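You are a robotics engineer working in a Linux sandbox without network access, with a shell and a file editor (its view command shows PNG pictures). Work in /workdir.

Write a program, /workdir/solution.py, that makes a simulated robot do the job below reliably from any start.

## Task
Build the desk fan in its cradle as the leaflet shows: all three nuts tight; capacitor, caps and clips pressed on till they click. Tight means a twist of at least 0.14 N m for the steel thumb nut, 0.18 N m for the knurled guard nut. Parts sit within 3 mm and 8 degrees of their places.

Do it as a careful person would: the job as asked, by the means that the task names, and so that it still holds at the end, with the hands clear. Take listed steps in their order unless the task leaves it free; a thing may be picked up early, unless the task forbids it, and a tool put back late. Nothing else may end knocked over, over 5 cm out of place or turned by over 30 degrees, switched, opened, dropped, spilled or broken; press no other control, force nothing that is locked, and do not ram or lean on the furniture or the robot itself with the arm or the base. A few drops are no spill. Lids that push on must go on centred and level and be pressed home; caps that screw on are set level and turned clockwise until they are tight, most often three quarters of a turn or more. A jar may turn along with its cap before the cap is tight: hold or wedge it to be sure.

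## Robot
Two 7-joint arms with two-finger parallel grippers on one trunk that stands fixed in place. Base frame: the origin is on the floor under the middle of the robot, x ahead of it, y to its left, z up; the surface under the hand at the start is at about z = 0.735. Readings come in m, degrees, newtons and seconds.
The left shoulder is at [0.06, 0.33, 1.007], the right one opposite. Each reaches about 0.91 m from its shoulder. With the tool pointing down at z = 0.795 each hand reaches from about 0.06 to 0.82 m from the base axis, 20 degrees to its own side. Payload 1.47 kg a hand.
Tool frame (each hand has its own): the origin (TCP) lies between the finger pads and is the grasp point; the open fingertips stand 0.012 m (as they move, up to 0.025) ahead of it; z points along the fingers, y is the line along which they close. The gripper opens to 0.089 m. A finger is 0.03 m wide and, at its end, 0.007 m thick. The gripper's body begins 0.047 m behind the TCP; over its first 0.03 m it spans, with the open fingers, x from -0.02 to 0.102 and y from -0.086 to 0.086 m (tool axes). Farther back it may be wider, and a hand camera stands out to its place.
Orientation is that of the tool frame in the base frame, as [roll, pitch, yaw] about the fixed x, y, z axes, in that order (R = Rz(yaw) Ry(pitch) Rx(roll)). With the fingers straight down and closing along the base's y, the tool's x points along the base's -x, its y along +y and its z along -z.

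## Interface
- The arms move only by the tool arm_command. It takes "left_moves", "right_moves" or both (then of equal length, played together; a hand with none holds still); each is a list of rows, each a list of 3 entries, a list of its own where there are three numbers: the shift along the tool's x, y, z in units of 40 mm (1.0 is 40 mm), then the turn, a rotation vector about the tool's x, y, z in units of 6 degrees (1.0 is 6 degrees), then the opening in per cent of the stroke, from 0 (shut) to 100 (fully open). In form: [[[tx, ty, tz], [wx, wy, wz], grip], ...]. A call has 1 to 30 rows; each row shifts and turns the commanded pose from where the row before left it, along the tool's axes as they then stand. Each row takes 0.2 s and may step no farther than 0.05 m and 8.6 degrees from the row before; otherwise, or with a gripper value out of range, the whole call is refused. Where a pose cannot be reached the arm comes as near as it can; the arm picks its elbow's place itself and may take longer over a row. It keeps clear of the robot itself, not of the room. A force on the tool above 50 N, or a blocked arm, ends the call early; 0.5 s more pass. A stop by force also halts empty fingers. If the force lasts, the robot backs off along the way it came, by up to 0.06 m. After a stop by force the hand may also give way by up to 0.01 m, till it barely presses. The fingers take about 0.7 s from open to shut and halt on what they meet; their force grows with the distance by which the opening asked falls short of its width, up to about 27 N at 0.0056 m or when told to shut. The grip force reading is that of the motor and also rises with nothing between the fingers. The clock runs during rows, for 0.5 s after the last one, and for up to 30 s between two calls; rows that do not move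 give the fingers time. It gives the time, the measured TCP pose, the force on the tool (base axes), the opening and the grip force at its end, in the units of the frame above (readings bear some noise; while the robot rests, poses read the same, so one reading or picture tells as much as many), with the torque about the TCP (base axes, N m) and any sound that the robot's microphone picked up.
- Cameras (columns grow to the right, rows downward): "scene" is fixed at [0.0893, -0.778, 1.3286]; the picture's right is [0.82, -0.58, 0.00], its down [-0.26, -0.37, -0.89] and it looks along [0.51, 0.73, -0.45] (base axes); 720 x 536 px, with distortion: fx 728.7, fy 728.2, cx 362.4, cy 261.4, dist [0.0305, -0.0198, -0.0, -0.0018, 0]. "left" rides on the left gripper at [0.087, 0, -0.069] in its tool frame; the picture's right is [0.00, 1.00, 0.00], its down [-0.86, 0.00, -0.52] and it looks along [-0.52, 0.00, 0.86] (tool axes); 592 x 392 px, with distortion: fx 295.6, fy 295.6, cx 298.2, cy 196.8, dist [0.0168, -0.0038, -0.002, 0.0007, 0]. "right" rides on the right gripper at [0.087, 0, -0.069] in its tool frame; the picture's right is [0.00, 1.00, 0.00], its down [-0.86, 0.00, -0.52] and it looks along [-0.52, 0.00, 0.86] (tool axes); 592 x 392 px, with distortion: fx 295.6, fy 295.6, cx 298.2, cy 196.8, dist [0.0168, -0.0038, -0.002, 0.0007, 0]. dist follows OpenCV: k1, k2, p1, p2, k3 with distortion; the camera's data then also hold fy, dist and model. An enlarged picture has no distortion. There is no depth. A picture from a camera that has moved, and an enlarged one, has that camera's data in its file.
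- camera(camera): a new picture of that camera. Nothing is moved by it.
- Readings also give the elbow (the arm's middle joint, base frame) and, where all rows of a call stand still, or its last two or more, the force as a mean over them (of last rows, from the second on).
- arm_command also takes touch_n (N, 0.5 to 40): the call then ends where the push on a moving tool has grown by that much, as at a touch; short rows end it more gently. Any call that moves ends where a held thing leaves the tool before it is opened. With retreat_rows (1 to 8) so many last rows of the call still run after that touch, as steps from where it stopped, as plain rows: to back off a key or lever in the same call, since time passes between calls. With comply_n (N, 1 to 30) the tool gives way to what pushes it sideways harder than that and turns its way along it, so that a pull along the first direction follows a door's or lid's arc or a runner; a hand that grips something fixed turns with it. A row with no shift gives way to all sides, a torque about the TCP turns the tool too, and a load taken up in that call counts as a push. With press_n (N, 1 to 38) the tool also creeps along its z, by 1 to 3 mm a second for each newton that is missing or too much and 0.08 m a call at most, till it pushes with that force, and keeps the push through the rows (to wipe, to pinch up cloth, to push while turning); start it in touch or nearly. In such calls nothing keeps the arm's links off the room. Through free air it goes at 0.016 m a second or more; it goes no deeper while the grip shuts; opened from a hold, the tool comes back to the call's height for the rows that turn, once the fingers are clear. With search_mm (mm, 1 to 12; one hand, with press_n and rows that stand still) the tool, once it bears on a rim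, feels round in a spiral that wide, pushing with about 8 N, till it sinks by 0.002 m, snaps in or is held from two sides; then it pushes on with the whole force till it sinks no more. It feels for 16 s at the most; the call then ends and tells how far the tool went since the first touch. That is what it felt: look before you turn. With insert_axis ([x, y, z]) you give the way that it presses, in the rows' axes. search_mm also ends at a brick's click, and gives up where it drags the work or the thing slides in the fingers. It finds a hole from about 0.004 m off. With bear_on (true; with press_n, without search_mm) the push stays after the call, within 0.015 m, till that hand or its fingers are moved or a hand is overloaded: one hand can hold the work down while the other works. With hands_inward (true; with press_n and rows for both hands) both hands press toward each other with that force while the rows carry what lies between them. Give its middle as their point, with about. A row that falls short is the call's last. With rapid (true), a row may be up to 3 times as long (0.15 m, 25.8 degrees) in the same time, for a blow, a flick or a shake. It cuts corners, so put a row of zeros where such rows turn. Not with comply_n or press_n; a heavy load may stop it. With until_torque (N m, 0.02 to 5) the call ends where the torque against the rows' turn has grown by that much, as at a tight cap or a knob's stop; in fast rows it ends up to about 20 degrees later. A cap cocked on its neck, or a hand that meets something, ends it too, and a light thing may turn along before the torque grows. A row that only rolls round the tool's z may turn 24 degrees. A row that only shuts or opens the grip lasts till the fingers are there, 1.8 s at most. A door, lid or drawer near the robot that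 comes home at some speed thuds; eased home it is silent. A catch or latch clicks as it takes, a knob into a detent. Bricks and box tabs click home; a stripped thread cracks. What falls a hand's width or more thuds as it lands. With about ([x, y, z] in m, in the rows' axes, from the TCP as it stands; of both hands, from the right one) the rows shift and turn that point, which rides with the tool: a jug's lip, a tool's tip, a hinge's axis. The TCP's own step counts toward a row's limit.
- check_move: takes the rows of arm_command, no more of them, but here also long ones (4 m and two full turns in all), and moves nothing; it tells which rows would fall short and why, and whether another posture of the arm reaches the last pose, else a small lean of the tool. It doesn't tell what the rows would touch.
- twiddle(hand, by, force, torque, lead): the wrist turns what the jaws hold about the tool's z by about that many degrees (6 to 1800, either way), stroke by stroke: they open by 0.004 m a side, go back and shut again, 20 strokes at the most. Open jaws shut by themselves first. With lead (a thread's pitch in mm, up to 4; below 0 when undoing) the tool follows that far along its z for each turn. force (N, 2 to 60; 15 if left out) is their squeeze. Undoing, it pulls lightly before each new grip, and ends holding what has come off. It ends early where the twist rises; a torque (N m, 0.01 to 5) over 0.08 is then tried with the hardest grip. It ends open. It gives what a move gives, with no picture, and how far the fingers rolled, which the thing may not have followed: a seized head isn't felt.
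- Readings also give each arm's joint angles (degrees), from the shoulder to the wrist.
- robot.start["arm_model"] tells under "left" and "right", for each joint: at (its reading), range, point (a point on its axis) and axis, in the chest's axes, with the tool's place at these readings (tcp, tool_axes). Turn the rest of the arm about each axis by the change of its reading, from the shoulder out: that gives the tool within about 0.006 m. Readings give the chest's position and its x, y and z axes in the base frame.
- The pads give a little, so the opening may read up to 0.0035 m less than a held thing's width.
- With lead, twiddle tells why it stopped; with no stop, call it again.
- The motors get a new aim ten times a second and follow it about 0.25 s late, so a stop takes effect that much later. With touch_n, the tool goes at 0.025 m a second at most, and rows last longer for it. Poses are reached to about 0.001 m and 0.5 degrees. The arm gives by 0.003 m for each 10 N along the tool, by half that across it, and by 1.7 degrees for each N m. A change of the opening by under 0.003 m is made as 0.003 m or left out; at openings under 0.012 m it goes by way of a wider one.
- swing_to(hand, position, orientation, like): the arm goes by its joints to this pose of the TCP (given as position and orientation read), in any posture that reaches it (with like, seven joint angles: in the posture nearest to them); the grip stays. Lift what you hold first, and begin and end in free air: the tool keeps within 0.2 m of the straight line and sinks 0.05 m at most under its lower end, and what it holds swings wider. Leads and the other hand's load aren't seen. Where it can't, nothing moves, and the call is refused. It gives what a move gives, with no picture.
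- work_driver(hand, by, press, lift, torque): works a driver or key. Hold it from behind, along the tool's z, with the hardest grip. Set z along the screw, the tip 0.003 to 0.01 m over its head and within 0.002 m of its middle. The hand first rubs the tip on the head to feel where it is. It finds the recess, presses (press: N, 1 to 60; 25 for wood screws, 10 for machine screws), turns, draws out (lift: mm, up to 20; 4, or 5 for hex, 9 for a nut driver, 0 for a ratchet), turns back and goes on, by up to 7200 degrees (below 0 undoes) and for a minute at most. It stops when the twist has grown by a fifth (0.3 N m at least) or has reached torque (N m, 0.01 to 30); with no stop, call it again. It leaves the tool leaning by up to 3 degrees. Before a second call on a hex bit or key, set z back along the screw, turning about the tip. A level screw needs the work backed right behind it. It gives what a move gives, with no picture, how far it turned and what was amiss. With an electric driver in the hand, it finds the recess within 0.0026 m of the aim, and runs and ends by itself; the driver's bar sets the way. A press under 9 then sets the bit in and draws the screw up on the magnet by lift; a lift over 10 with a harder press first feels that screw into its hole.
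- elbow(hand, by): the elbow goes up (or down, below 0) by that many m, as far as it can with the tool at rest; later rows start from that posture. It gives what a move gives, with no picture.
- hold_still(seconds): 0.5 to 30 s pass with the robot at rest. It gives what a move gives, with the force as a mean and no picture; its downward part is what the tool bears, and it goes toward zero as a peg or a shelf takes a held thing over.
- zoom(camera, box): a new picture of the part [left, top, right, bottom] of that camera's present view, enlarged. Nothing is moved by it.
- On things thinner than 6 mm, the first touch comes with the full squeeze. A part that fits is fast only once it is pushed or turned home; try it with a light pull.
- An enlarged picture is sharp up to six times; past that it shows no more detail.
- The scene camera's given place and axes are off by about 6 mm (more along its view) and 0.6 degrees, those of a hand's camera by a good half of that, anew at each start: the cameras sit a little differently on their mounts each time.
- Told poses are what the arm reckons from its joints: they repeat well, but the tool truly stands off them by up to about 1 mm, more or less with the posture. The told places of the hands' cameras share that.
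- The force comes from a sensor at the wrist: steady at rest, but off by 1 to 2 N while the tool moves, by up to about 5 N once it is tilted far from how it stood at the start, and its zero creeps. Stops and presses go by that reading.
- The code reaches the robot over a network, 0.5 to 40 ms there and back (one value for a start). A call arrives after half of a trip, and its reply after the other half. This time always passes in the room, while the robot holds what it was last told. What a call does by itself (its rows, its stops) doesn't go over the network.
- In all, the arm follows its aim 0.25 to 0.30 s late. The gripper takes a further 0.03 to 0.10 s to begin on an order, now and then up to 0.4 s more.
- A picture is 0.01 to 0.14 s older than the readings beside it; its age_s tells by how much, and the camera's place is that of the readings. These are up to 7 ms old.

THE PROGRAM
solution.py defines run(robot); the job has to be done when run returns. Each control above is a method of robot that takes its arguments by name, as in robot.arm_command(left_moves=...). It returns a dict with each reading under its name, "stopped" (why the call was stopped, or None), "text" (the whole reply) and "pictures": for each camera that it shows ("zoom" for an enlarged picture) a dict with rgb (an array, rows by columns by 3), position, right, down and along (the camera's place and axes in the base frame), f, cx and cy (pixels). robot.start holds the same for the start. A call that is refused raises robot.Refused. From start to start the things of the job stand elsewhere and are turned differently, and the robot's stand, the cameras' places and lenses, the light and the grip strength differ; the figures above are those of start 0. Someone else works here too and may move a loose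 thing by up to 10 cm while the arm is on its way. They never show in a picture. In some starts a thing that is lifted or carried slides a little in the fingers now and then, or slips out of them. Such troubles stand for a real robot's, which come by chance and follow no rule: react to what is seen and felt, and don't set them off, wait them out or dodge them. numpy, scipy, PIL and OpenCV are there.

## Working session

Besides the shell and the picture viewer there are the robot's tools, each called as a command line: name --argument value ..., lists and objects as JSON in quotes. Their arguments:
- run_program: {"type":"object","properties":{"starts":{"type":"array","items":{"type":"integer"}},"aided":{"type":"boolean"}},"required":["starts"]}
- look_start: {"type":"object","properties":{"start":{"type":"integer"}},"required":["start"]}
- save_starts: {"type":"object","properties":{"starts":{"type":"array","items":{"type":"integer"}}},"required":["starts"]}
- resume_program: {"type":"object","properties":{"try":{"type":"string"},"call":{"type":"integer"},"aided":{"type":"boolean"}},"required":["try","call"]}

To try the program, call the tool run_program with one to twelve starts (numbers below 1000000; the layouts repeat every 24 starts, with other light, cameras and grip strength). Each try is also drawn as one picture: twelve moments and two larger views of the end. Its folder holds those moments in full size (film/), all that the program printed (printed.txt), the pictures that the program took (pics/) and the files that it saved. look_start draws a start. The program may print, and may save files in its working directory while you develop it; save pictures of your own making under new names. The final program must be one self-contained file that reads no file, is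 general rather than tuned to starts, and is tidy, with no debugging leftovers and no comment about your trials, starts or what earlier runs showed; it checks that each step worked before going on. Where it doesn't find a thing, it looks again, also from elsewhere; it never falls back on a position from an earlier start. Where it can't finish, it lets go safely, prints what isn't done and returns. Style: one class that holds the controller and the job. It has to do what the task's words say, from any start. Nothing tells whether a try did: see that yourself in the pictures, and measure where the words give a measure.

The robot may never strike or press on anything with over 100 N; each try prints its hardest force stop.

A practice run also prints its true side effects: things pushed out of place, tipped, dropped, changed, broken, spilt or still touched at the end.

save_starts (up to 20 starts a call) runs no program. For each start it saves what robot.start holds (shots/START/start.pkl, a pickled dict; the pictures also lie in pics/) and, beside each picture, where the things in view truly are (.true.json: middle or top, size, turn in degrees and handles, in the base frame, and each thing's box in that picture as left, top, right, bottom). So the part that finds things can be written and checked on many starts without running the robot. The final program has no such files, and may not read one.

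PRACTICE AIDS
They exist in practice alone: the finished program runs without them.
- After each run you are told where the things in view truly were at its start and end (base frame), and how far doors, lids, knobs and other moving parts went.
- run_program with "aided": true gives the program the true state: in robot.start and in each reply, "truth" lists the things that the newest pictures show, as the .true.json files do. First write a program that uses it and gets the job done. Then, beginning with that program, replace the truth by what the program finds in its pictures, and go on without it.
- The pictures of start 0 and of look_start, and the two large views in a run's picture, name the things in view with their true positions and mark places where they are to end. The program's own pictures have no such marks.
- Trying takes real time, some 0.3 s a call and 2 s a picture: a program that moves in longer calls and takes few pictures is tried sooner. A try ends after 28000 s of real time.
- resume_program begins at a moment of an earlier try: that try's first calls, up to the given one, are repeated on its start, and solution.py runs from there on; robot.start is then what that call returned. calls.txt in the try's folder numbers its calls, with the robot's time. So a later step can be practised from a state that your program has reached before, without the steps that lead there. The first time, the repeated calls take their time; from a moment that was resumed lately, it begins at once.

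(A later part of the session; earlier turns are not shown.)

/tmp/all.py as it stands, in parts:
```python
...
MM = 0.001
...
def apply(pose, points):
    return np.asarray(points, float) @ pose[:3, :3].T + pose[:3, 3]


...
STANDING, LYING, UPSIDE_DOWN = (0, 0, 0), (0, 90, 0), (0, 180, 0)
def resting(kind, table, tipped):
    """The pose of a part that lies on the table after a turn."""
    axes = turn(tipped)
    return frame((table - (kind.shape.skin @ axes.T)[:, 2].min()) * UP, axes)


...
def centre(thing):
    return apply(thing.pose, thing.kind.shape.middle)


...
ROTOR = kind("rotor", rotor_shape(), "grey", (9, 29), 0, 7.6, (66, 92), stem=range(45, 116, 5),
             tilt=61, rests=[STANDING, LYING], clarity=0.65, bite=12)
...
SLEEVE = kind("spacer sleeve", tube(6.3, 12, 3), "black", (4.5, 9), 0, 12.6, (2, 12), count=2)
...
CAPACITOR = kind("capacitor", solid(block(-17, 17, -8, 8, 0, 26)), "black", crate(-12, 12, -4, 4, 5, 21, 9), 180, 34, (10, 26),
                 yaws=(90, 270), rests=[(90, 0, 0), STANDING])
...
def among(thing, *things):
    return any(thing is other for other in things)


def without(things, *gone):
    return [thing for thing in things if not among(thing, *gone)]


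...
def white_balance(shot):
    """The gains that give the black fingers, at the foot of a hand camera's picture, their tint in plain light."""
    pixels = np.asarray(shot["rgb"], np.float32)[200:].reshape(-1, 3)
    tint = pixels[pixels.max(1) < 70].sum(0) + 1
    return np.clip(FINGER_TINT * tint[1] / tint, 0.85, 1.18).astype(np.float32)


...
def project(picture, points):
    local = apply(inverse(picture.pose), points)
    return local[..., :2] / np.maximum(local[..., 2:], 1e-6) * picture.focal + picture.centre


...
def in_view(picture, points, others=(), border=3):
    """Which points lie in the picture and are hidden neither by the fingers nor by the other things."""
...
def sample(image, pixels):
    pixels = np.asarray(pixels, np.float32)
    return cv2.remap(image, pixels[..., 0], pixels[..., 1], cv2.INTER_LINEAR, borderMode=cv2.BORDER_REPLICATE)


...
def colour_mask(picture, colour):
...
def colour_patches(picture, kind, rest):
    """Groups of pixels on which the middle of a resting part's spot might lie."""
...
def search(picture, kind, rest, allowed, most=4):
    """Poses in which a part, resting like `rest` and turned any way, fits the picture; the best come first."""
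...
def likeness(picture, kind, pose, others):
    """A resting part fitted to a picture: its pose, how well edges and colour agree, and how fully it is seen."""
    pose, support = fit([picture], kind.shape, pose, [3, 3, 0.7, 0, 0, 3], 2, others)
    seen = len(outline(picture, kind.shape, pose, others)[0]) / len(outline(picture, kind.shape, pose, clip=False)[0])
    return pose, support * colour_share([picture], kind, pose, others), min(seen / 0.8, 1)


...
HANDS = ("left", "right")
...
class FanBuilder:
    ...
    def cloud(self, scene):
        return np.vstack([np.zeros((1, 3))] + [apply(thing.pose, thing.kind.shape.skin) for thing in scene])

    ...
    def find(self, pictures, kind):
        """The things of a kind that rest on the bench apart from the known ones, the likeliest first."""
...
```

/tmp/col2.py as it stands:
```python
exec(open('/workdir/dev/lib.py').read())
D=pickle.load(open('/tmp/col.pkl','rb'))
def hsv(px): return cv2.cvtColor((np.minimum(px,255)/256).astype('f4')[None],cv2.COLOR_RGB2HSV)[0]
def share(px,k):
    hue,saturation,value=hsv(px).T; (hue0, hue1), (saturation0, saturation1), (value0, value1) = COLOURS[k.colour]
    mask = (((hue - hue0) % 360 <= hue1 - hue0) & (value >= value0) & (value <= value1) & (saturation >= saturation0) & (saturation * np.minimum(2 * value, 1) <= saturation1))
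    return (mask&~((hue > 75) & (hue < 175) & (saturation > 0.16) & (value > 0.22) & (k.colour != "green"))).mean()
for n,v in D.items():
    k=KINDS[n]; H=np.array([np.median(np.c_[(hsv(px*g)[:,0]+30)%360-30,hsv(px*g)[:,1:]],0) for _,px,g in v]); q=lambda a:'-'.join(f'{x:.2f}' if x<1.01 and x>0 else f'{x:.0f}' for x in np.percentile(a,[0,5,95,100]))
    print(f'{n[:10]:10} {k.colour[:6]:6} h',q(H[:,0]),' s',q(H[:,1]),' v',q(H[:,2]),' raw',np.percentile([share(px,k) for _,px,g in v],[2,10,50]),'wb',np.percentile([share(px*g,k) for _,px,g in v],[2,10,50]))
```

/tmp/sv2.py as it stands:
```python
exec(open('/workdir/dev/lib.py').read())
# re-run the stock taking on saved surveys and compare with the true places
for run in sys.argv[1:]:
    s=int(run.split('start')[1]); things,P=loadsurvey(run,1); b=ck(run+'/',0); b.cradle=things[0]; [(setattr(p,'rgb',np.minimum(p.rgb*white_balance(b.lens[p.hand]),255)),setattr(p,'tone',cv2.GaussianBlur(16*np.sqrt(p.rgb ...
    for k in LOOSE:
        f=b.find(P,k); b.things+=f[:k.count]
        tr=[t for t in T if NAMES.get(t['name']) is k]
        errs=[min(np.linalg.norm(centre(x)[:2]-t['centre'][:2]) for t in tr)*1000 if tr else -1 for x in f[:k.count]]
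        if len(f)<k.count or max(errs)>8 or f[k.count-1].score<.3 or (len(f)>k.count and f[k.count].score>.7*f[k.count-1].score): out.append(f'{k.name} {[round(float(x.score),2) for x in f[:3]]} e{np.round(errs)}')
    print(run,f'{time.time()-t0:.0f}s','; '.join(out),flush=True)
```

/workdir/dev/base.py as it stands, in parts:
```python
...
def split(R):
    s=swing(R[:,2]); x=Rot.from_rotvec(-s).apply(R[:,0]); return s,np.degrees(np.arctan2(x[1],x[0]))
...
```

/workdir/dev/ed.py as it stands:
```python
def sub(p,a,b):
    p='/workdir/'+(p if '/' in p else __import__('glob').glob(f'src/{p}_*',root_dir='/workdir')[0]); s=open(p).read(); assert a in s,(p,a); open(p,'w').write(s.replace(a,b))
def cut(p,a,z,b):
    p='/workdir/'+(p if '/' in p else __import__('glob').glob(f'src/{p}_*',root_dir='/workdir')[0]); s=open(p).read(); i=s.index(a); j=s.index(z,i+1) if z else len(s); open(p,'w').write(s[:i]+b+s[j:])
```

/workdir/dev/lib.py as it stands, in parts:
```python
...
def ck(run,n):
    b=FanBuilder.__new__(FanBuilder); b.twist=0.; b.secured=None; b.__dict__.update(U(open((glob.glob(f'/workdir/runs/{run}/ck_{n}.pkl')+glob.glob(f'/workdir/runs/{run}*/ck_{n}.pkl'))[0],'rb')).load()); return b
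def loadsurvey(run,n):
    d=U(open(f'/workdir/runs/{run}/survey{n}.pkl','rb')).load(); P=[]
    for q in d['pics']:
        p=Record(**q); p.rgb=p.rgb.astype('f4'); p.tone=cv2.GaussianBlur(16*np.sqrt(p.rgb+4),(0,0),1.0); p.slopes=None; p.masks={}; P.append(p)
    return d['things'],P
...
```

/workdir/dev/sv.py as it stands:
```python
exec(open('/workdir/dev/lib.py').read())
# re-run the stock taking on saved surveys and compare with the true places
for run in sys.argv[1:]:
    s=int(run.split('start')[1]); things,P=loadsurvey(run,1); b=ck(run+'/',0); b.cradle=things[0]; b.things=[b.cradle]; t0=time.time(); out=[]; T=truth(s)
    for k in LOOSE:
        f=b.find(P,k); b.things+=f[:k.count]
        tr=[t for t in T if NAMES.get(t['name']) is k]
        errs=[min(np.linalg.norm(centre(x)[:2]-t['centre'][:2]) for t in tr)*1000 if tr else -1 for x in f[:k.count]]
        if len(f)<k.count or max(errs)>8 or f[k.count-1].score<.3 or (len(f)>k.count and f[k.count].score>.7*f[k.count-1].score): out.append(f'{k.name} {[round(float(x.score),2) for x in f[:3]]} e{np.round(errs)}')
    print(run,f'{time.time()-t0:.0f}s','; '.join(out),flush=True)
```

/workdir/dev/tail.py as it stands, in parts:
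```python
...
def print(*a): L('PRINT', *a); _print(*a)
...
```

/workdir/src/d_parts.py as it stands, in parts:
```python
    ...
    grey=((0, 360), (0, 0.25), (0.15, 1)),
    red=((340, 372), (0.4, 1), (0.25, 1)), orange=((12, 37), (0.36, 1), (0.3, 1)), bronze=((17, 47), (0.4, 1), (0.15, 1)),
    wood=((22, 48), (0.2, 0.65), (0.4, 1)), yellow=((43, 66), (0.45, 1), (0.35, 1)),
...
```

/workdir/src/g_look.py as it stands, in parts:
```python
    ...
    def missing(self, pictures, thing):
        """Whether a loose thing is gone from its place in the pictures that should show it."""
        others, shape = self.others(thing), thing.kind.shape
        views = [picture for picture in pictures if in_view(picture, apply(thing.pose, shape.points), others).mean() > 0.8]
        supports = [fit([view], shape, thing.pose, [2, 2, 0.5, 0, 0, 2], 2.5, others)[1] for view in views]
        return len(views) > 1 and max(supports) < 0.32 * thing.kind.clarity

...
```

```bash
cd /workdir; export OMP_NUM_THREADS=1; python3 - <<'E'
exec(open('dev/ed.py').read())
sub('d','orange=((12, 37), (0.36, 1), (0.3, 1)), bronze=((17, 47), (0.4, 1), (0.15, 1))','orange=((12, 34), (0.28, 1), (0.3, 1)), bronze=((20, 54), (0.31, 1), (0.15, 1))')
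sub('g','max(supports) < 0.32 *','max(supports) < 0.38 *')
E
python3 /tmp/col2.py | grep -E "bronze|orange" | cut -c1-18,90-; sed -i 's/or max(errs)>8/or max(errs)>(13 if k is PROPELLER else 8)/' /tmp/sv2.py dev/sv.py
python3 /tmp/sv2.py 022_start12 022_start11 021_start4 023_start36 025_start33 > /tmp/a.txt &
python3 dev/sv.py 022_start11; python3 /tmp/sv2.py 023_start34 023_start27 021_start1 022_start5; wait; cat /tmp/a.txt; grep take_stock runs/022_start11/log.txt | tr ';' '\n' | grep -E "sleeve|capac"
```

```text
bronze bus bronze 0.97 1.  ] wb [0.33 0.94 1.  ]
stator     orange .  1. ] wb [0.6 1.  1. ]
spinner ca orange 1.   1.  ] wb [1. 1. 1.]
022_start11 37s 
cradle [0.56, 0.25, 0.23] 023_start34 47s rotor [0.35, 0.3] e[2.]
cradle [0.52, 0.24] 023_start27 43s 
cradle [0.56, 0.27, 0.23] 021_start1 65s 
cradle [0.57, 0.24, 0.24] 022_start5 62s 
cradle [0.54] 022_start12 40s 
cradle [0.59, 0.24, 0.24] 022_start11 40s capacitor [0.47, 0.43, 0.29] e[2.]; spacer sleeve [0.56] e[1.]
cradle [0.54, 0.25] 021_start4 54s 
cradle [0.51] 023_start36 41s 
cradle [0.58, 0.26, 0.25] 025_start33 61s 
 capacitor 0.47 [ 350. -214.] 90
 spacer sleeve 0.56 [ 444. -206.] 0
 spacer sleeve 0.54 [ 655. -245.] 0
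```

```bash
cd /workdir; export OMP_NUM_THREADS=1; python3 - <<'E'
exec(open('/workdir/dev/lib.py').read())
run='022_start11'; things,P=loadsurvey(run,1); b=ck(run+'/',0); th=[t for t in things if t.kind is SLEEVE][1]; ims=[]
for p in P:
    if in_view(p,apply(th.pose,SLEEVE.spot)).all():
        row=[]
        for g in (np.ones(3,'f4'),white_balance(b.lens[p.hand])):
            q=Record(**p.__dict__); q.rgb=np.minimum(p.rgb*g,255); q.tone=cv2.GaussianBlur(16*np.sqrt(q.rgb+4),(0,0),1.0); q.masks={}; q.slopes=None
            c=project(q,centre(th)).astype(int); m=colour_mask(q,'black'); o=without(things,th)
            found=search(q,SLEEVE,resting(SLEEVE,b.table,STANDING),b.on_bench)
            print(p.hand,g,len(list(colour_patches(q,SLEEVE,resting(SLEEVE,b.table,STANDING)))),[(x[:2,3]*1000).round().tolist() for x in found],likeness(q,SLEEVE,th.pose,o)[1:],m.mean().round(2))
            row+=[q.rgb[:,:,::-1].astype('u1'),np.dstack([m*255]*3)]
        ims.append(np.hstack(row[1:]))
cv2.imwrite('/tmp/m.png',cv2.resize(np.vstack(ims[:3]),None,fx=.55,fy=.55,interpolation=cv2.INTER_AREA))
E
```

```text
left [1. 1. 1.] 22 [[657.0, -246.0], [444.0, -209.0], [665.0, -348.0], [659.0, -338.0]] (np.float64(0.5753048931829093), 1) 0.09
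left [0.96 1.   1.11] 48 [[657.0, -246.0], [444.0, -209.0], [659.0, -337.0], [658.0, -335.0]] (np.float64(0.5773135512553577), 1) 0.61
right [1. 1. 1.] 27 [[444.0, -206.0], [656.0, -244.0], [521.0, -351.0], [589.0, -100.0]] (np.float64(0.5481803509535043), 1) 0.1
right [0.96 1.   1.11] 69 [[444.0, -206.0], [656.0, -244.0], [519.0, -351.0], [495.0, -288.0]] (np.float64(0.5500348892282926), 1) 0.69
right [1. 1. 1.] 40 [[444.0, -207.0], [519.0, -351.0], [655.0, -244.0], [435.0, -406.0]] (np.float64(0.5251510552689638), 1) 0.47
right [0.96 1.   1.11] 79 [[444.0, -207.0], [519.0, -351.0], [655.0, -244.0], [715.0, -386.0]] (np.float64(0.527208469534539), 1) 0.77
right [1. 1. 1.] 45 [[656.0, -244.0], [697.0, -360.0], [670.0, -335.0], [666.0, -335.0]] (np.float64(0.5542777197226822), 1) 0.12
right [0.96 1.   1.11] 70 [[656.0, -244.0], [626.0, -367.0], [645.0, -285.0], [716.0, -360.0]] (np.float64(0.5558638995042622), 1) 0.6
right [1. 1. 1.] 53 [[654.0, -245.0], [699.0, -366.0], [697.0, -373.0], [670.0, -335.0]] (np.float64(0.557090598388077), 1) 0.36
right [0.96 1.   1.11] 69 [[654.0, -245.0], [663.0, -407.0], [639.0, -393.0], [666.0, -318.0]] (np.float64(0.5588050776569422), 1) 0.62
right [1. 1. 1.] 33 [[656.0, -245.0], [678.0, -338.0], [581.0, -9.0], [635.0, -174.0]] (np.float64(0.5208111230886895), 1) 0.13
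right [0.96 1.   1.11] 66 [[656.0, -245.0], [678.0, -338.0], [632.0, -357.0], [714.0, -389.0]] (np.float64(0.5226733027445913), 1) 0.55
```

View /tmp/m.png

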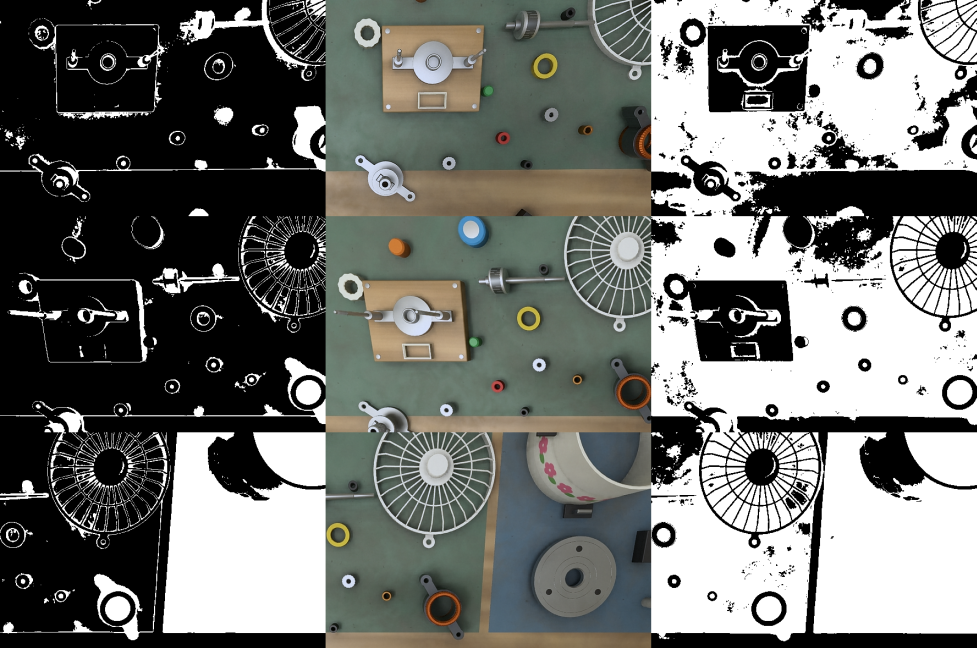

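```bash
cd /workdir; export OMP_NUM_THREADS=1; python3 - <<'E'
exec(open('/workdir/dev/lib.py').read())
import os
for f in sorted(glob.glob('runs/02[1-5]*/survey1.pkl')):
    run=f.split('/')[1]
    if not os.path.exists(f'runs/{run}/ck_0.pkl') or run=='021_start5': continue
    things,P=loadsurvey(run,1); b=ck(run+'/',0); tree=cKDTree(b.cloud(things)[:,:2])
    pts=apply(b.cradle.pose,np.array(list(product(range(-250,250,10),range(-150,110,10),[0])))*MM); pts=pts[tree.query(pts[:,:2])[0]>.025]; out=[]
    for hand in HANDS:
        g=white_balance(b.lens[hand]); px=np.vstack([sample(cv2.GaussianBlur(p.rgb,(0,0),.7),project(p,pts)[None])[0][in_view(p,pts,things)] for p in P if p.hand==hand])
        for G in (1,g):
            H=cv2.cvtColor((np.minimum(px*G,255)/256).astype('f4')[None],cv2.COLOR_RGB2HSV)[0]; out.append(f'h{np.percentile(H[:,0],[5,95]).round()} s{np.percentile(H[:,1],[5,50]).round(2)}')
    print(run[9:],*out)
run='022_start11'; things,P=loadsurvey(run,1); b=ck(run+'/',0)
for p in P: p.rgb=np.minimum(p.rgb*white_balance(b.lens[p.hand]),255); p.tone=cv2.GaussianBlur(16*np.sqrt(p.rgb+4),(0,0),1.0)
b.things=[t for t in things if not among(t.kind,SLEEVE,CAPACITOR,ROTOR)]
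for k in (ROTOR,CAPACITOR,SLEEVE):
    f=b.find(P,k); print(k.name,[((centre(x)*1000).round().tolist(),round(float(x.score),2)) for x in f]); b.things+=f[:k.count]
E
```

```text
1 h[109. 131.] s[0.13 0.15] h[103. 130.] s[0.11 0.13] h[107. 130.] s[0.13 0.14] h[ 94. 119.] s[0.13 0.15]
4 h[ 80. 101.] s[0.18 0.19] h[114. 138.] s[0.1  0.14] h[80. 98.] s[0.19 0.2 ] h[106. 130.] s[0.11 0.13]
8 h[112. 131.] s[0.13 0.15] h[112. 135.] s[0.11 0.13] h[101. 125.] s[0.13 0.14] h[ 99. 123.] s[0.13 0.14]
11 h[ 86. 104.] s[0.17 0.19] h[134. 149.] s[0.12 0.15] h[ 82. 101.] s[0.18 0.19] h[122. 141.] s[0.11 0.14]
12 h[76. 96.] s[0.19 0.2 ] h[112. 138.] s[0.1  0.13] h[57. 78.] s[0.2  0.21] h[106. 132.] s[0.12 0.13]
3 h[135. 149.] s[0.15 0.18] h[ 95. 125.] s[0.12 0.14] h[127. 144.] s[0.12 0.15] h[ 90. 114.] s[0.15 0.16]
5 h[ 84. 109.] s[0.13 0.15] h[124. 144.] s[0.11 0.15] h[ 89. 117.] s[0.12 0.13] h[109. 135.] s[0.11 0.13]
27 h[ 90. 118.] s[0.13 0.14] h[108. 136.] s[0.11 0.13] h[ 94. 122.] s[0.13 0.14] h[107. 132.] s[0.12 0.13]
34 h[106. 133.] s[0.11 0.13] h[105. 130.] s[0.13 0.14] h[ 86. 114.] s[0.13 0.14] h[105. 130.] s[0.12 0.14]
35 h[ 79. 101.] s[0.15 0.16] h[118. 139.] s[0.12 0.15] h[101. 123.] s[0.13 0.14] h[115. 136.] s[0.11 0.13]
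36 h[ 98. 123.] s[0.13 0.15] h[106. 133.] s[0.11 0.13] h[ 91. 119.] s[0.12 0.13] h[105. 131.] s[0.11 0.13]
26 h[105. 128.] s[0.13 0.15] h[103. 130.] s[0.11 0.13] h[75. 97.] s[0.17 0.18] h[105. 130.] s[0.12 0.13]
30 h[105. 131.] s[0.12 0.13] h[101. 126.] s[0.13 0.14] h[108. 133.] s[0.11 0.13] h[ 94. 119.] s[0.14 0.15]
33 h[62. 86.] s[0.2  0.22] h[134. 151.] s[0.1  0.15] h[61. 82.] s[0.19 0.21] h[112. 138.] s[0.1  0.13]
37 h[106. 131.] s[0.14 0.15] h[109. 137.] s[0.1  0.13] h[ 94. 118.] s[0.14 0.16] h[112. 139.] s[0.1  0.13]
rotor [([641.0, -216.0, 751.0], 0.32)]
capacitor [([350.0, -214.0, 742.0], 0.47), ([880.0, -283.0, 747.0], 0.43), ([848.0, -283.0, 747.0], 0.29), ([652.0, -260.0, 742.0], 0.28), ([510.0, 202.0, 742.0], 0.24)]
spacer sleeve [([444.0, -206.0, 740.0], 0.56)]
```

```bash
cd /workdir; wc -l src/*.py; cat src/e_vision.py
```

```text
  100 src/a_head.py
  137 src/b_shape.py
  110 src/c_hand.py
  255 src/d_parts.py
  291 src/e_vision.py
  187 src/f_control.py
  242 src/g_look.py
  129 src/h_plan.py
  328 src/i_job.py
 1779 total
# ---------------------------------------------------------------- seeing

MARGIN = 250
SIGHT = 0.55
FINGER_TINT = np.array([1.04, 1.0, 0.86])


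def camera_pose(shot):
    return frame(shot["position"], Rotation.from_matrix(np.c_[shot["right"], shot["down"], shot["along"]]).as_matrix())


def white_balance(shot):
    """The gains that give the black fingers, at the foot of a hand camera's picture, their tint in plain light."""
    pixels = np.asarray(shot["rgb"], np.float32)[200:].reshape(-1, 3)
    tint = pixels[pixels.max(1) < 70].sum(0) + 1
    return np.clip(FINGER_TINT * tint[1] / tint, 0.85, 1.18).astype(np.float32)


def develop(shot, hand, tool, width, gains):
    """A picture with what is needed to measure in it; `told` is its camera's pose before calibration."""
    rgb, told = np.minimum(np.asarray(shot["rgb"], np.float32) * gains, 255), camera_pose(shot)
    return Record(hand=hand, tool=tool, fingers=finger_shape(width), told=told, pose=told, rgb=rgb,
                  focal=shot["f"], centre=np.array([shot["cx"], shot["cy"]]), size=np.array(rgb.shape[1::-1]),
                  tone=cv2.GaussianBlur(16 * np.sqrt(rgb + 4), (0, 0), 1.0), slopes=None, masks={})


def project(picture, points):
    local = apply(inverse(picture.pose), points)
    return local[..., :2] / np.maximum(local[..., 2:], 1e-6) * picture.focal + picture.centre


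def unproject(picture, pixel, height):
    """The point at a height that a pixel shows."""
    eye, ray = picture.pose[:3, 3], picture.pose[:3, :3] @ np.r_[(pixel - picture.centre) / picture.focal, 1]
    return eye + ray * (height - eye[2]) / min(ray[2], -0.05)


def scale(picture, point):
    """Pixels for each mm at a point."""
    return picture.focal * MM / max(apply(inverse(picture.pose), point)[2], 0.03)


def in_view(picture, points, others=(), border=3):
    """Which points lie in the picture and are hidden neither by the fingers nor by the other things."""
    pixels = project(picture, points)
    seen = np.all((pixels > border) & (pixels < picture.size - 1 - border), axis=1)
    for shape, pose in [(picture.fingers, picture.tool)] + [(other.kind.shape, other.pose) for other in others]:
        back = inverse(pose)
        seen[seen] = ~hidden(shape, apply(back, points[seen]), apply(back, picture.pose[:3, 3]))
    return seen


def outline(picture, shape, pose, others=(), clip=True, thin=1):
    """The visible edge points of a shape, their pixels and the normals there."""
    points, tangents = edges(shape, apply(inverse(pose), picture.pose[:3, 3]), thin)
    points, tangents = apply(pose, points), tangents @ pose[:3, :3].T
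    pixels = project(picture, points)
    along = project(picture, points + MM * tangents) - pixels
    length = np.linalg.norm(along, axis=1)
    keep = length > 0.25 * scale(picture, pose[:3, 3])
    if clip:
        keep &= in_view(picture, points, others)
    return points[keep], pixels[keep], along[keep, ::-1] * [1, -1] / length[keep, None]


def sample(image, pixels):
    pixels = np.asarray(pixels, np.float32)
    return cv2.remap(image, pixels[..., 0], pixels[..., 1], cv2.INTER_LINEAR, borderMode=cv2.BORDER_REPLICATE)


def nearest_edges(picture, pixels, normals, spread):
    """For each pixel, how far along its normal the likeliest edge lies, and a weight from 0 to 1."""
    steps = np.arange(-int(2.5 * spread) - 3, int(2.5 * spread) + 4)
    line = pixels[:, None] + steps[:, None] * normals[:, None]
    tone = sum(sample(picture.tone, line + side * normals[:, None, ::-1] * [1, -1]) for side in (-1.5, 0, 1.5)) / 3
    slope = np.linalg.norm(tone[:, 2:] - tone[:, :-2], axis=2) / 2
    before, here, after = slope[:, :-2], slope[:, 1:-1], slope[:, 2:]
    offset = steps[2:-2] + np.clip((before - after) / np.minimum(before - 2 * here + after, -1e-6) / 2, -0.5, 0.5)
    weight = (here >= before) * (here > after) * (here > 2) * here / (here + 8) * np.exp(-(offset / spread) ** 2 / 2)
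    best = np.arange(len(pixels)), weight.argmax(1)
    return offset[best], weight[best]


def edge_equations(picture, shape, pose, spread, others, pivot):
    """Weighted misses of a shape's edges (mm) and their slopes by the shape's and by the camera's pose."""
    points, pixels, normals = outline(picture, shape, pose, others)
    if len(points) < 5:
        return np.zeros(0), np.zeros((0, 12)), np.zeros(0)
    magnify = scale(picture, pivot)
    offset, weight = nearest_edges(picture, pixels, normals, max(spread * magnify, 0.9))
    local = apply(inverse(picture.pose), points)
    by_local = np.c_[normals, -np.sum(normals * local[:, :2], axis=1) / local[:, 2]] * picture.focal / local[:, 2:]
    by_point = by_local @ picture.pose[:3, :3].T
    slopes = np.c_[by_point * MM, np.radians(np.cross(points - pivot, by_point)),
                   -by_local * MM, -np.radians(np.cross(local, by_local))]
    trust = np.sqrt(weight) / np.hypot(1.5, 0.8 * magnify)
    return offset * trust, slopes * trust[:, None], weight


def fit(pictures, shape, pose, freedom, reach=3.0, others=(), axes=np.eye(3), pivot=None, mount_freedom=None):
    """Moves a shape till its edges lie on those in the pictures, which may start `reach` mm off.

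    `freedom` is how far it may shift (mm) and turn (degrees) along `axes`. With `mount_freedom` the pictures'
    camera may shift and turn on its mount too. Returns the pose and how well the edges are borne out (0 to 1).
    """
    sigma = np.r_[freedom, np.zeros(6) if mount_freedom is None else mount_freedom] + 1e-4
    pivot = apply(pose, shape.middle) if pivot is None else pivot
    start, total, support = pose, np.zeros(12), 0.0
    mount = inverse(pictures[0].told) @ pictures[0].pose
    for spread in [*np.geomspace(reach, 0.35, int(4 + 2.5 * np.log(reach / 0.35))), 0.35]:
        parts = [edge_equations(picture, shape, pose, spread, others, pivot + axes @ total[:3] * MM)
                 for picture in pictures]
        misses, slopes, weights = (np.concatenate(column) for column in zip(*parts))
        support = weights.sum() / (len(weights) + 10)
        slopes[:, :3], slopes[:, 3:6] = slopes[:, :3] @ axes, slopes[:, 3:6] @ axes
        total += np.linalg.solve(slopes.T @ slopes + np.diag(sigma ** -2), slopes.T @ misses - total / sigma ** 2)
        pose = shifted(turned(start, axes @ total[3:6], pivot), axes @ total[:3] * MM)
        if mount_freedom is not None:
            for picture in pictures:
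                picture.pose = picture.told @ mount @ frame(total[6:9] * MM, turn(total[9:]))
    return pose, support


def colour_mask(picture, colour):
    if colour not in picture.masks:
        hsv = cv2.cvtColor(cv2.GaussianBlur(picture.rgb, (0, 0), 0.7) / 256, cv2.COLOR_RGB2HSV)
        hue, saturation, value = cv2.split(hsv)
        (hue0, hue1), (saturation0, saturation1), (value0, value1) = COLOURS[colour]
        mask = (((hue - hue0) % 360 <= hue1 - hue0) & (value >= value0) & (value <= value1)
                & (saturation >= saturation0) & (saturation * np.minimum(2 * value, 1) <= saturation1))
        mat = (hue > 75) & (hue < 175) & (saturation > 0.16) & (value > 0.22) & (colour != "green")
        picture.masks[colour] = (mask & ~mat).astype(np.uint8)
    return picture.masks[colour]


def colour_share(pictures, kind, pose, others=()):
    """How much of what is seen of a part has the part's colour."""
    spot, right, count = apply(pose, kind.trace), 0.0, 0
    for picture in pictures:
        seen = in_view(picture, spot, others)
        right += sample(colour_mask(picture, kind.colour), project(picture, spot)[None])[0, seen].sum()
        count += seen.sum()
    return right / max(count, 4)


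def slope_maps(picture):
    """How strongly an edge with each of twelve normals shows at each pixel."""
    if picture.slopes is None:
        dx, dy = (cv2.Sobel(picture.tone, -1, *order, scale=1 / 8) for order in ((1, 0), (0, 1)))
        slopes = np.array([np.linalg.norm(dx * np.cos(angle) + dy * np.sin(angle), axis=2)
                           for angle in np.arange(12) * np.pi / 12], np.float32)
        slopes = np.maximum(slopes - np.roll(slopes, 6, 0) - 1, 0)
        picture.slopes = np.pad((255 * slopes / (slopes + 8)).astype(np.uint8), [(0, 0)] + [(MARGIN, MARGIN + 1)] * 2)
    return picture.slopes


def foreground(picture, window):
    """Where the picture differs from what surrounds it in a window of so many pixels."""
    half = int(window / 8)
    if half not in picture.masks:
        small = cv2.resize(picture.tone, None, fx=0.25, fy=0.25, interpolation=cv2.INTER_AREA).astype(np.uint8)
        ground = cv2.resize(cv2.medianBlur(small, 2 * half + 1), picture.size.tolist())
        picture.masks[half] = np.linalg.norm(picture.tone - ground, axis=2) > 14
    return picture.masks[half]


def colour_patches(picture, kind, rest):
    """Groups of pixels on which the middle of a resting part's spot might lie."""
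    spot = apply(rest, kind.spot)
    magnify = scale(picture, unproject(picture, picture.size / 2, spot[:, 2].mean()))
    radii = np.linalg.norm((spot - spot.mean(0))[:, :2], axis=1) / MM * magnify
    half = int(radii.max()) + 2
    out = np.hypot(*np.mgrid[-half:half + 1, -half:half + 1])
    kernel = sum(np.abs(out - radius) < 0.8 for radius in radii).astype(np.float32)
    mask = colour_mask(picture, kind.colour) * foreground(picture, 96 * magnify)
    likely = cv2.filter2D(mask, cv2.CV_32F, kernel / kernel.sum()) > (0.7 if abs(rest[2, 2]) > 0.99 else 0.55)
    labels = cv2.connectedComponents(cv2.dilate(likely.astype(np.uint8), np.ones((5, 5))))[1]
    stride = max(1, round(1.3 * magnify))
    pixels = np.argwhere(labels[::stride, ::stride])[:, ::-1] * stride
    keys = labels[pixels[:, 1], pixels[:, 0]]
    for key in np.unique(keys):
        patch = pixels[keys == key]
        tiles = (patch - patch.min(0)) // int(50 * magnify) @ [1, 1000]
        yield from (patch[tiles == tile] for tile in np.unique(tiles))


def edge_scores(picture, maps, shape, pose, anchor, patch):
    """How well a shape's edges are borne out when its image is moved from the anchor to each pixel of the patch."""
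    _, pixels, normals = outline(picture, shape, pose, clip=False, thin=1 + len(shape.points) // 250)
    bins = np.round(np.arctan2(normals[:, 1], normals[:, 0]) * 12 / np.pi).astype(int) % 12
    at = np.clip(np.round(pixels - anchor).astype(int), -MARGIN, MARGIN) + MARGIN
    offsets = np.ravel_multi_index((bins, at[:, 1], at[:, 0]), maps.shape)
    return maps.ravel()[(patch @ [1, maps.shape[2]])[:, None] + offsets].sum(1) / (255 * max(len(offsets), 1))


def best_match(picture, kind, rest, patch, yaws):
    """The score and pose of a resting part whose spot lies in the patch, over all of the yaws."""
    middle, anchor = apply(rest, kind.spot).mean(0), patch.mean(0)
    place, best = unproject(picture, anchor, middle[2]), (-1,)
    for yaw in yaws:
        pose = shifted(turned(rest, yaw * UP, middle), place - middle)
        scores = edge_scores(picture, slope_maps(picture), kind.shape, pose, anchor, patch)
        if scores.max() > best[0]:
            best = scores.max(), shifted(pose, unproject(picture, patch[scores.argmax()], middle[2]) - place)
    return best


def best_seeds(pictures, kind, seeds, offsets, slack):
    """Each seed pose moved by the offset that suits all of the pictures best, give or take `slack`; the best first."""
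    middle = apply(seeds[0], kind.spot).mean(0)
    edge, colour = np.zeros((2, len(seeds), len(offsets)))
    for picture in pictures:
        window = np.ones((int(2 * slack / MM * scale(picture, middle)) | 1,) * 2)
        maps = np.array([cv2.dilate(plane, window) for plane in slope_maps(picture)])
        anchor = project(picture, middle)
        patch = np.clip(project(picture, middle + offsets).round(), 0, picture.size - 1).astype(int)
        for row, seed in enumerate(seeds):
            edge[row] += edge_scores(picture, maps, kind.shape, seed, anchor, patch)
            trace = project(picture, apply(seed, kind.trace)) - anchor
            colour[row] += sample(colour_mask(picture, kind.colour), patch[:, None] + trace).mean(1)
    scores = edge * (len(pictures) + colour)
    return [shifted(seeds[row], offsets[scores[row].argmax()]) for row in np.argsort(-scores.max(1))]


def search(picture, kind, rest, allowed, most=4):
    """Poses in which a part, resting like `rest` and turned any way, fits the picture; the best come first."""
    height = apply(rest, kind.spot)[:, 2].mean()
    period = max(kind.period, 1) if abs(rest[2, 2]) > 0.99 else 360
    patches = [patch for patch in colour_patches(picture, kind, rest)
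               if allowed(unproject(picture, patch.mean(0), height))]
    rough = sorted(((*best_match(picture, kind, rest, patch, np.arange(0, period, 15)), patch) for patch in patches),
                   key=lambda match: -match[0])[:most]
    yaws = np.arange(0, period, np.degrees(min(3 * MM / kind.shape.radius, 0.25)))
    fine = [best_match(picture, kind, rest, patch, yaws) for score, _, patch in rough if score > 0.1]
    return [pose for score, pose in sorted(fine, key=lambda match: -match[0]) if score > 0.15]


def likeness(picture, kind, pose, others):
    """A resting part fitted to a picture: its pose, how well edges and colour agree, and how fully it is seen."""
    pose, support = fit([picture], kind.shape, pose, [3, 3, 0.7, 0, 0, 3], 2, others)
    seen = len(outline(picture, kind.shape, pose, others)[0]) / len(outline(picture, kind.shape, pose, clip=False)[0])
    return pose, support * colour_share([picture], kind, pose, others), min(seen / 0.8, 1)


def agreement(pictures, thing, others):
    """How well a thing agrees with all of the pictures that should show it; its old score counts as one."""
    spot = apply(thing.pose, thing.kind.spot)
    views = [likeness(picture, thing.kind, thing.pose, others)[1:] for picture in pictures
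             if in_view(picture, spot, others).mean() > 0.6]
    return (thing.score / 2 + sum(score * seen for score, seen in views)) / (0.5 + sum(seen for _, seen in views))


def colour_votes(pictures, kind, points, known):
    """How much stands out round each of the points, in a part's colour above all; less where known things are."""
    skins = np.vstack([apply(thing.pose, skin[skin[:, 2] > BOARD[5] + MM] if thing.kind is CRADLE else skin)
                       for thing in known for skin in [thing.kind.shape.skin]])
    total, count = np.zeros(len(points)), np.full(len(points), 0.7)
    for picture in pictures:
        magnify = scale(picture, unproject(picture, picture.size / 2, skins[:, 2].min()))
        across = magnify * min(kind.shape.radius, 0.03) / MM
        cover = np.zeros(picture.size[::-1], np.float32)
        cover[pixel_index(picture, skins[in_view(picture, skins)])] = 0.65
        weight = 1 - cv2.dilate(cover, np.ones((int(5 * magnify) | 1,) * 2))
        share = (0.3 + 0.7 * colour_mask(picture, kind.colour)) * foreground(picture, 5 * across) * weight
        share = cv2.blur(share, (int(1.2 * across) | 1,) * 2)
        seen = in_view(picture, points) & (np.linalg.norm(points - picture.pose[:3, 3], axis=1) < SIGHT)
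        total[seen] += share[pixel_index(picture, points[seen])]
        count += seen
    return total / count


def pixel_index(picture, points):
    return tuple(np.round(project(picture, points)).astype(int).T[::-1])


def merit(pictures, kind, pose, support, others):
    """How sure it is that a fitted part is there; 0.3 is doubtful and 0.45 is sure."""
    return support / kind.clarity * (0.7 + 0.3 * colour_share(pictures, kind, pose, others))


def lettering(pictures, pose, others):
    """How much more than a blank face the capacitor's top face shows, or zero where it is not seen."""
    face, contrasts = apply(pose, crate(-11, 11, -1.5, 1.5, 26, 26, 0.5) * MM), []
    for picture in pictures:
        sight = picture.pose[:3, 3] - face.mean(0)
        if sight @ pose[:3, 2] > 0.25 * np.linalg.norm(sight) and in_view(picture, face, others).all():
            tone = sample(picture.tone, project(picture, face)[None])[0].mean(1)
            contrasts.append(np.percentile(tone, 90) - np.percentile(tone, 20))
    return np.median(contrasts) - 12 if contrasts else 0.0
```

```bash
cd /workdir; cat /tmp/sv2.py; cat /tmp/col2.py; cat dev/mk; ls runs | tail -30
```

```text
exec(open('/workdir/dev/lib.py').read())
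# re-run the stock taking on saved surveys and compare with the true places
for run in sys.argv[1:]:
    s=int(run.split('start')[1]); things,P=loadsurvey(run,1); b=ck(run+'/',0); b.cradle=things[0]; [(setattr(p,'rgb',np.minimum(p.rgb*white_balance(b.lens[p.hand]),255)),setattr(p,'tone',cv2.GaussianBlur(16*np.sqrt(p.rgb+4),(0,0),1.0))) for p in P]; b.things=[]; cr=b.cradle; b.cradle=None; f=b.find(P,CRADLE); b.cradle=cr; print('cradle',[round(float(x.score),2) for x in f],end=' '); b.things=[b.cradle]; t0=time.time(); out=[]; T=truth(s)
    for k in LOOSE:
        f=b.find(P,k); b.things+=f[:k.count]
        tr=[t for t in T if NAMES.get(t['name']) is k]
        errs=[min(np.linalg.norm(centre(x)[:2]-t['centre'][:2]) for t in tr)*1000 if tr else -1 for x in f[:k.count]]
        if len(f)<k.count or max(errs)>(13 if k is PROPELLER else 8) or f[k.count-1].score<.3 or (len(f)>k.count and f[k.count].score>.7*f[k.count-1].score): out.append(f'{k.name} {[round(float(x.score),2) for x in f[:3]]} e{np.round(errs)}')
    print(run,f'{time.time()-t0:.0f}s','; '.join(out),flush=True)
exec(open('/workdir/dev/lib.py').read())
D=pickle.load(open('/tmp/col.pkl','rb'))
def hsv(px): return cv2.cvtColor((np.minimum(px,255)/256).astype('f4')[None],cv2.COLOR_RGB2HSV)[0]
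def share(px,k):
    hue,saturation,value=hsv(px).T; (hue0, hue1), (saturation0, saturation1), (value0, value1) = COLOURS[k.colour]
    mask = (((hue - hue0) % 360 <= hue1 - hue0) & (value >= value0) & (value <= value1) & (saturation >= saturation0) & (saturation * np.minimum(2 * value, 1) <= saturation1))
    return (mask&~((hue > 75) & (hue < 175) & (saturation > 0.16) & (value > 0.22) & (k.colour != "green"))).mean()
for n,v in D.items():
    k=KINDS[n]; H=np.array([np.median(np.c_[(hsv(px*g)[:,0]+30)%360-30,hsv(px*g)[:,1:]],0) for _,px,g in v]); q=lambda a:'-'.join(f'{x:.2f}' if x<1.01 and x>0 else f'{x:.0f}' for x in np.percentile(a,[0,5,95,100]))
    print(f'{n[:10]:10} {k.colour[:6]:6} h',q(H[:,0]),' s',q(H[:,1]),' v',q(H[:,2]),' raw',np.percentile([share(px,k) for _,px,g in v],[2,10,50]),'wb',np.percentile([share(px*g,k) for _,px,g in v],[2,10,50]))
#!/bin/bash
# dev/mk [last] [run-dir checkpoint[:first]] [extra]
cd /workdir; cat src/*.py dev/tail.py > solution.py; python3 -m py_compile solution.py || exit 1
python3 - "$@" <<'P'
import sys,json,re
a=sys.argv[1:]; c={}
if a: c['last']=int(a[0])
if len(a)>2:
    k=a[2].split(':')
    c['ck']=f'/workdir/runs/{a[1]}/ck_{k[0]}.pkl'; c['first']=int(k[-1])
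    print(re.findall(f'== checkpoint {k[0]} call.*',open(f'/workdir/runs/{a[1]}/log.txt').read()))
if len(a)>3: c['extra']=a[3]
import os
c.update(json.loads(os.environ.get('CFG','{}')))
open('/workdir/solution.py','a').write(f'_CFG = {c!r}\n')
P
008_start8
009_start4
010_start4
011_start0
012_start0
013_start0
014_start0
015_start0
016_start0
017_start0
018_start0
019_start0
020_start0
021_start1
021_start4
021_start5
021_start8
022_start11
022_start12
022_start3
022_start5
023_start27
023_start34
023_start35
023_start36
024_start1
025_start26
025_start30
025_start33
025_start37
```

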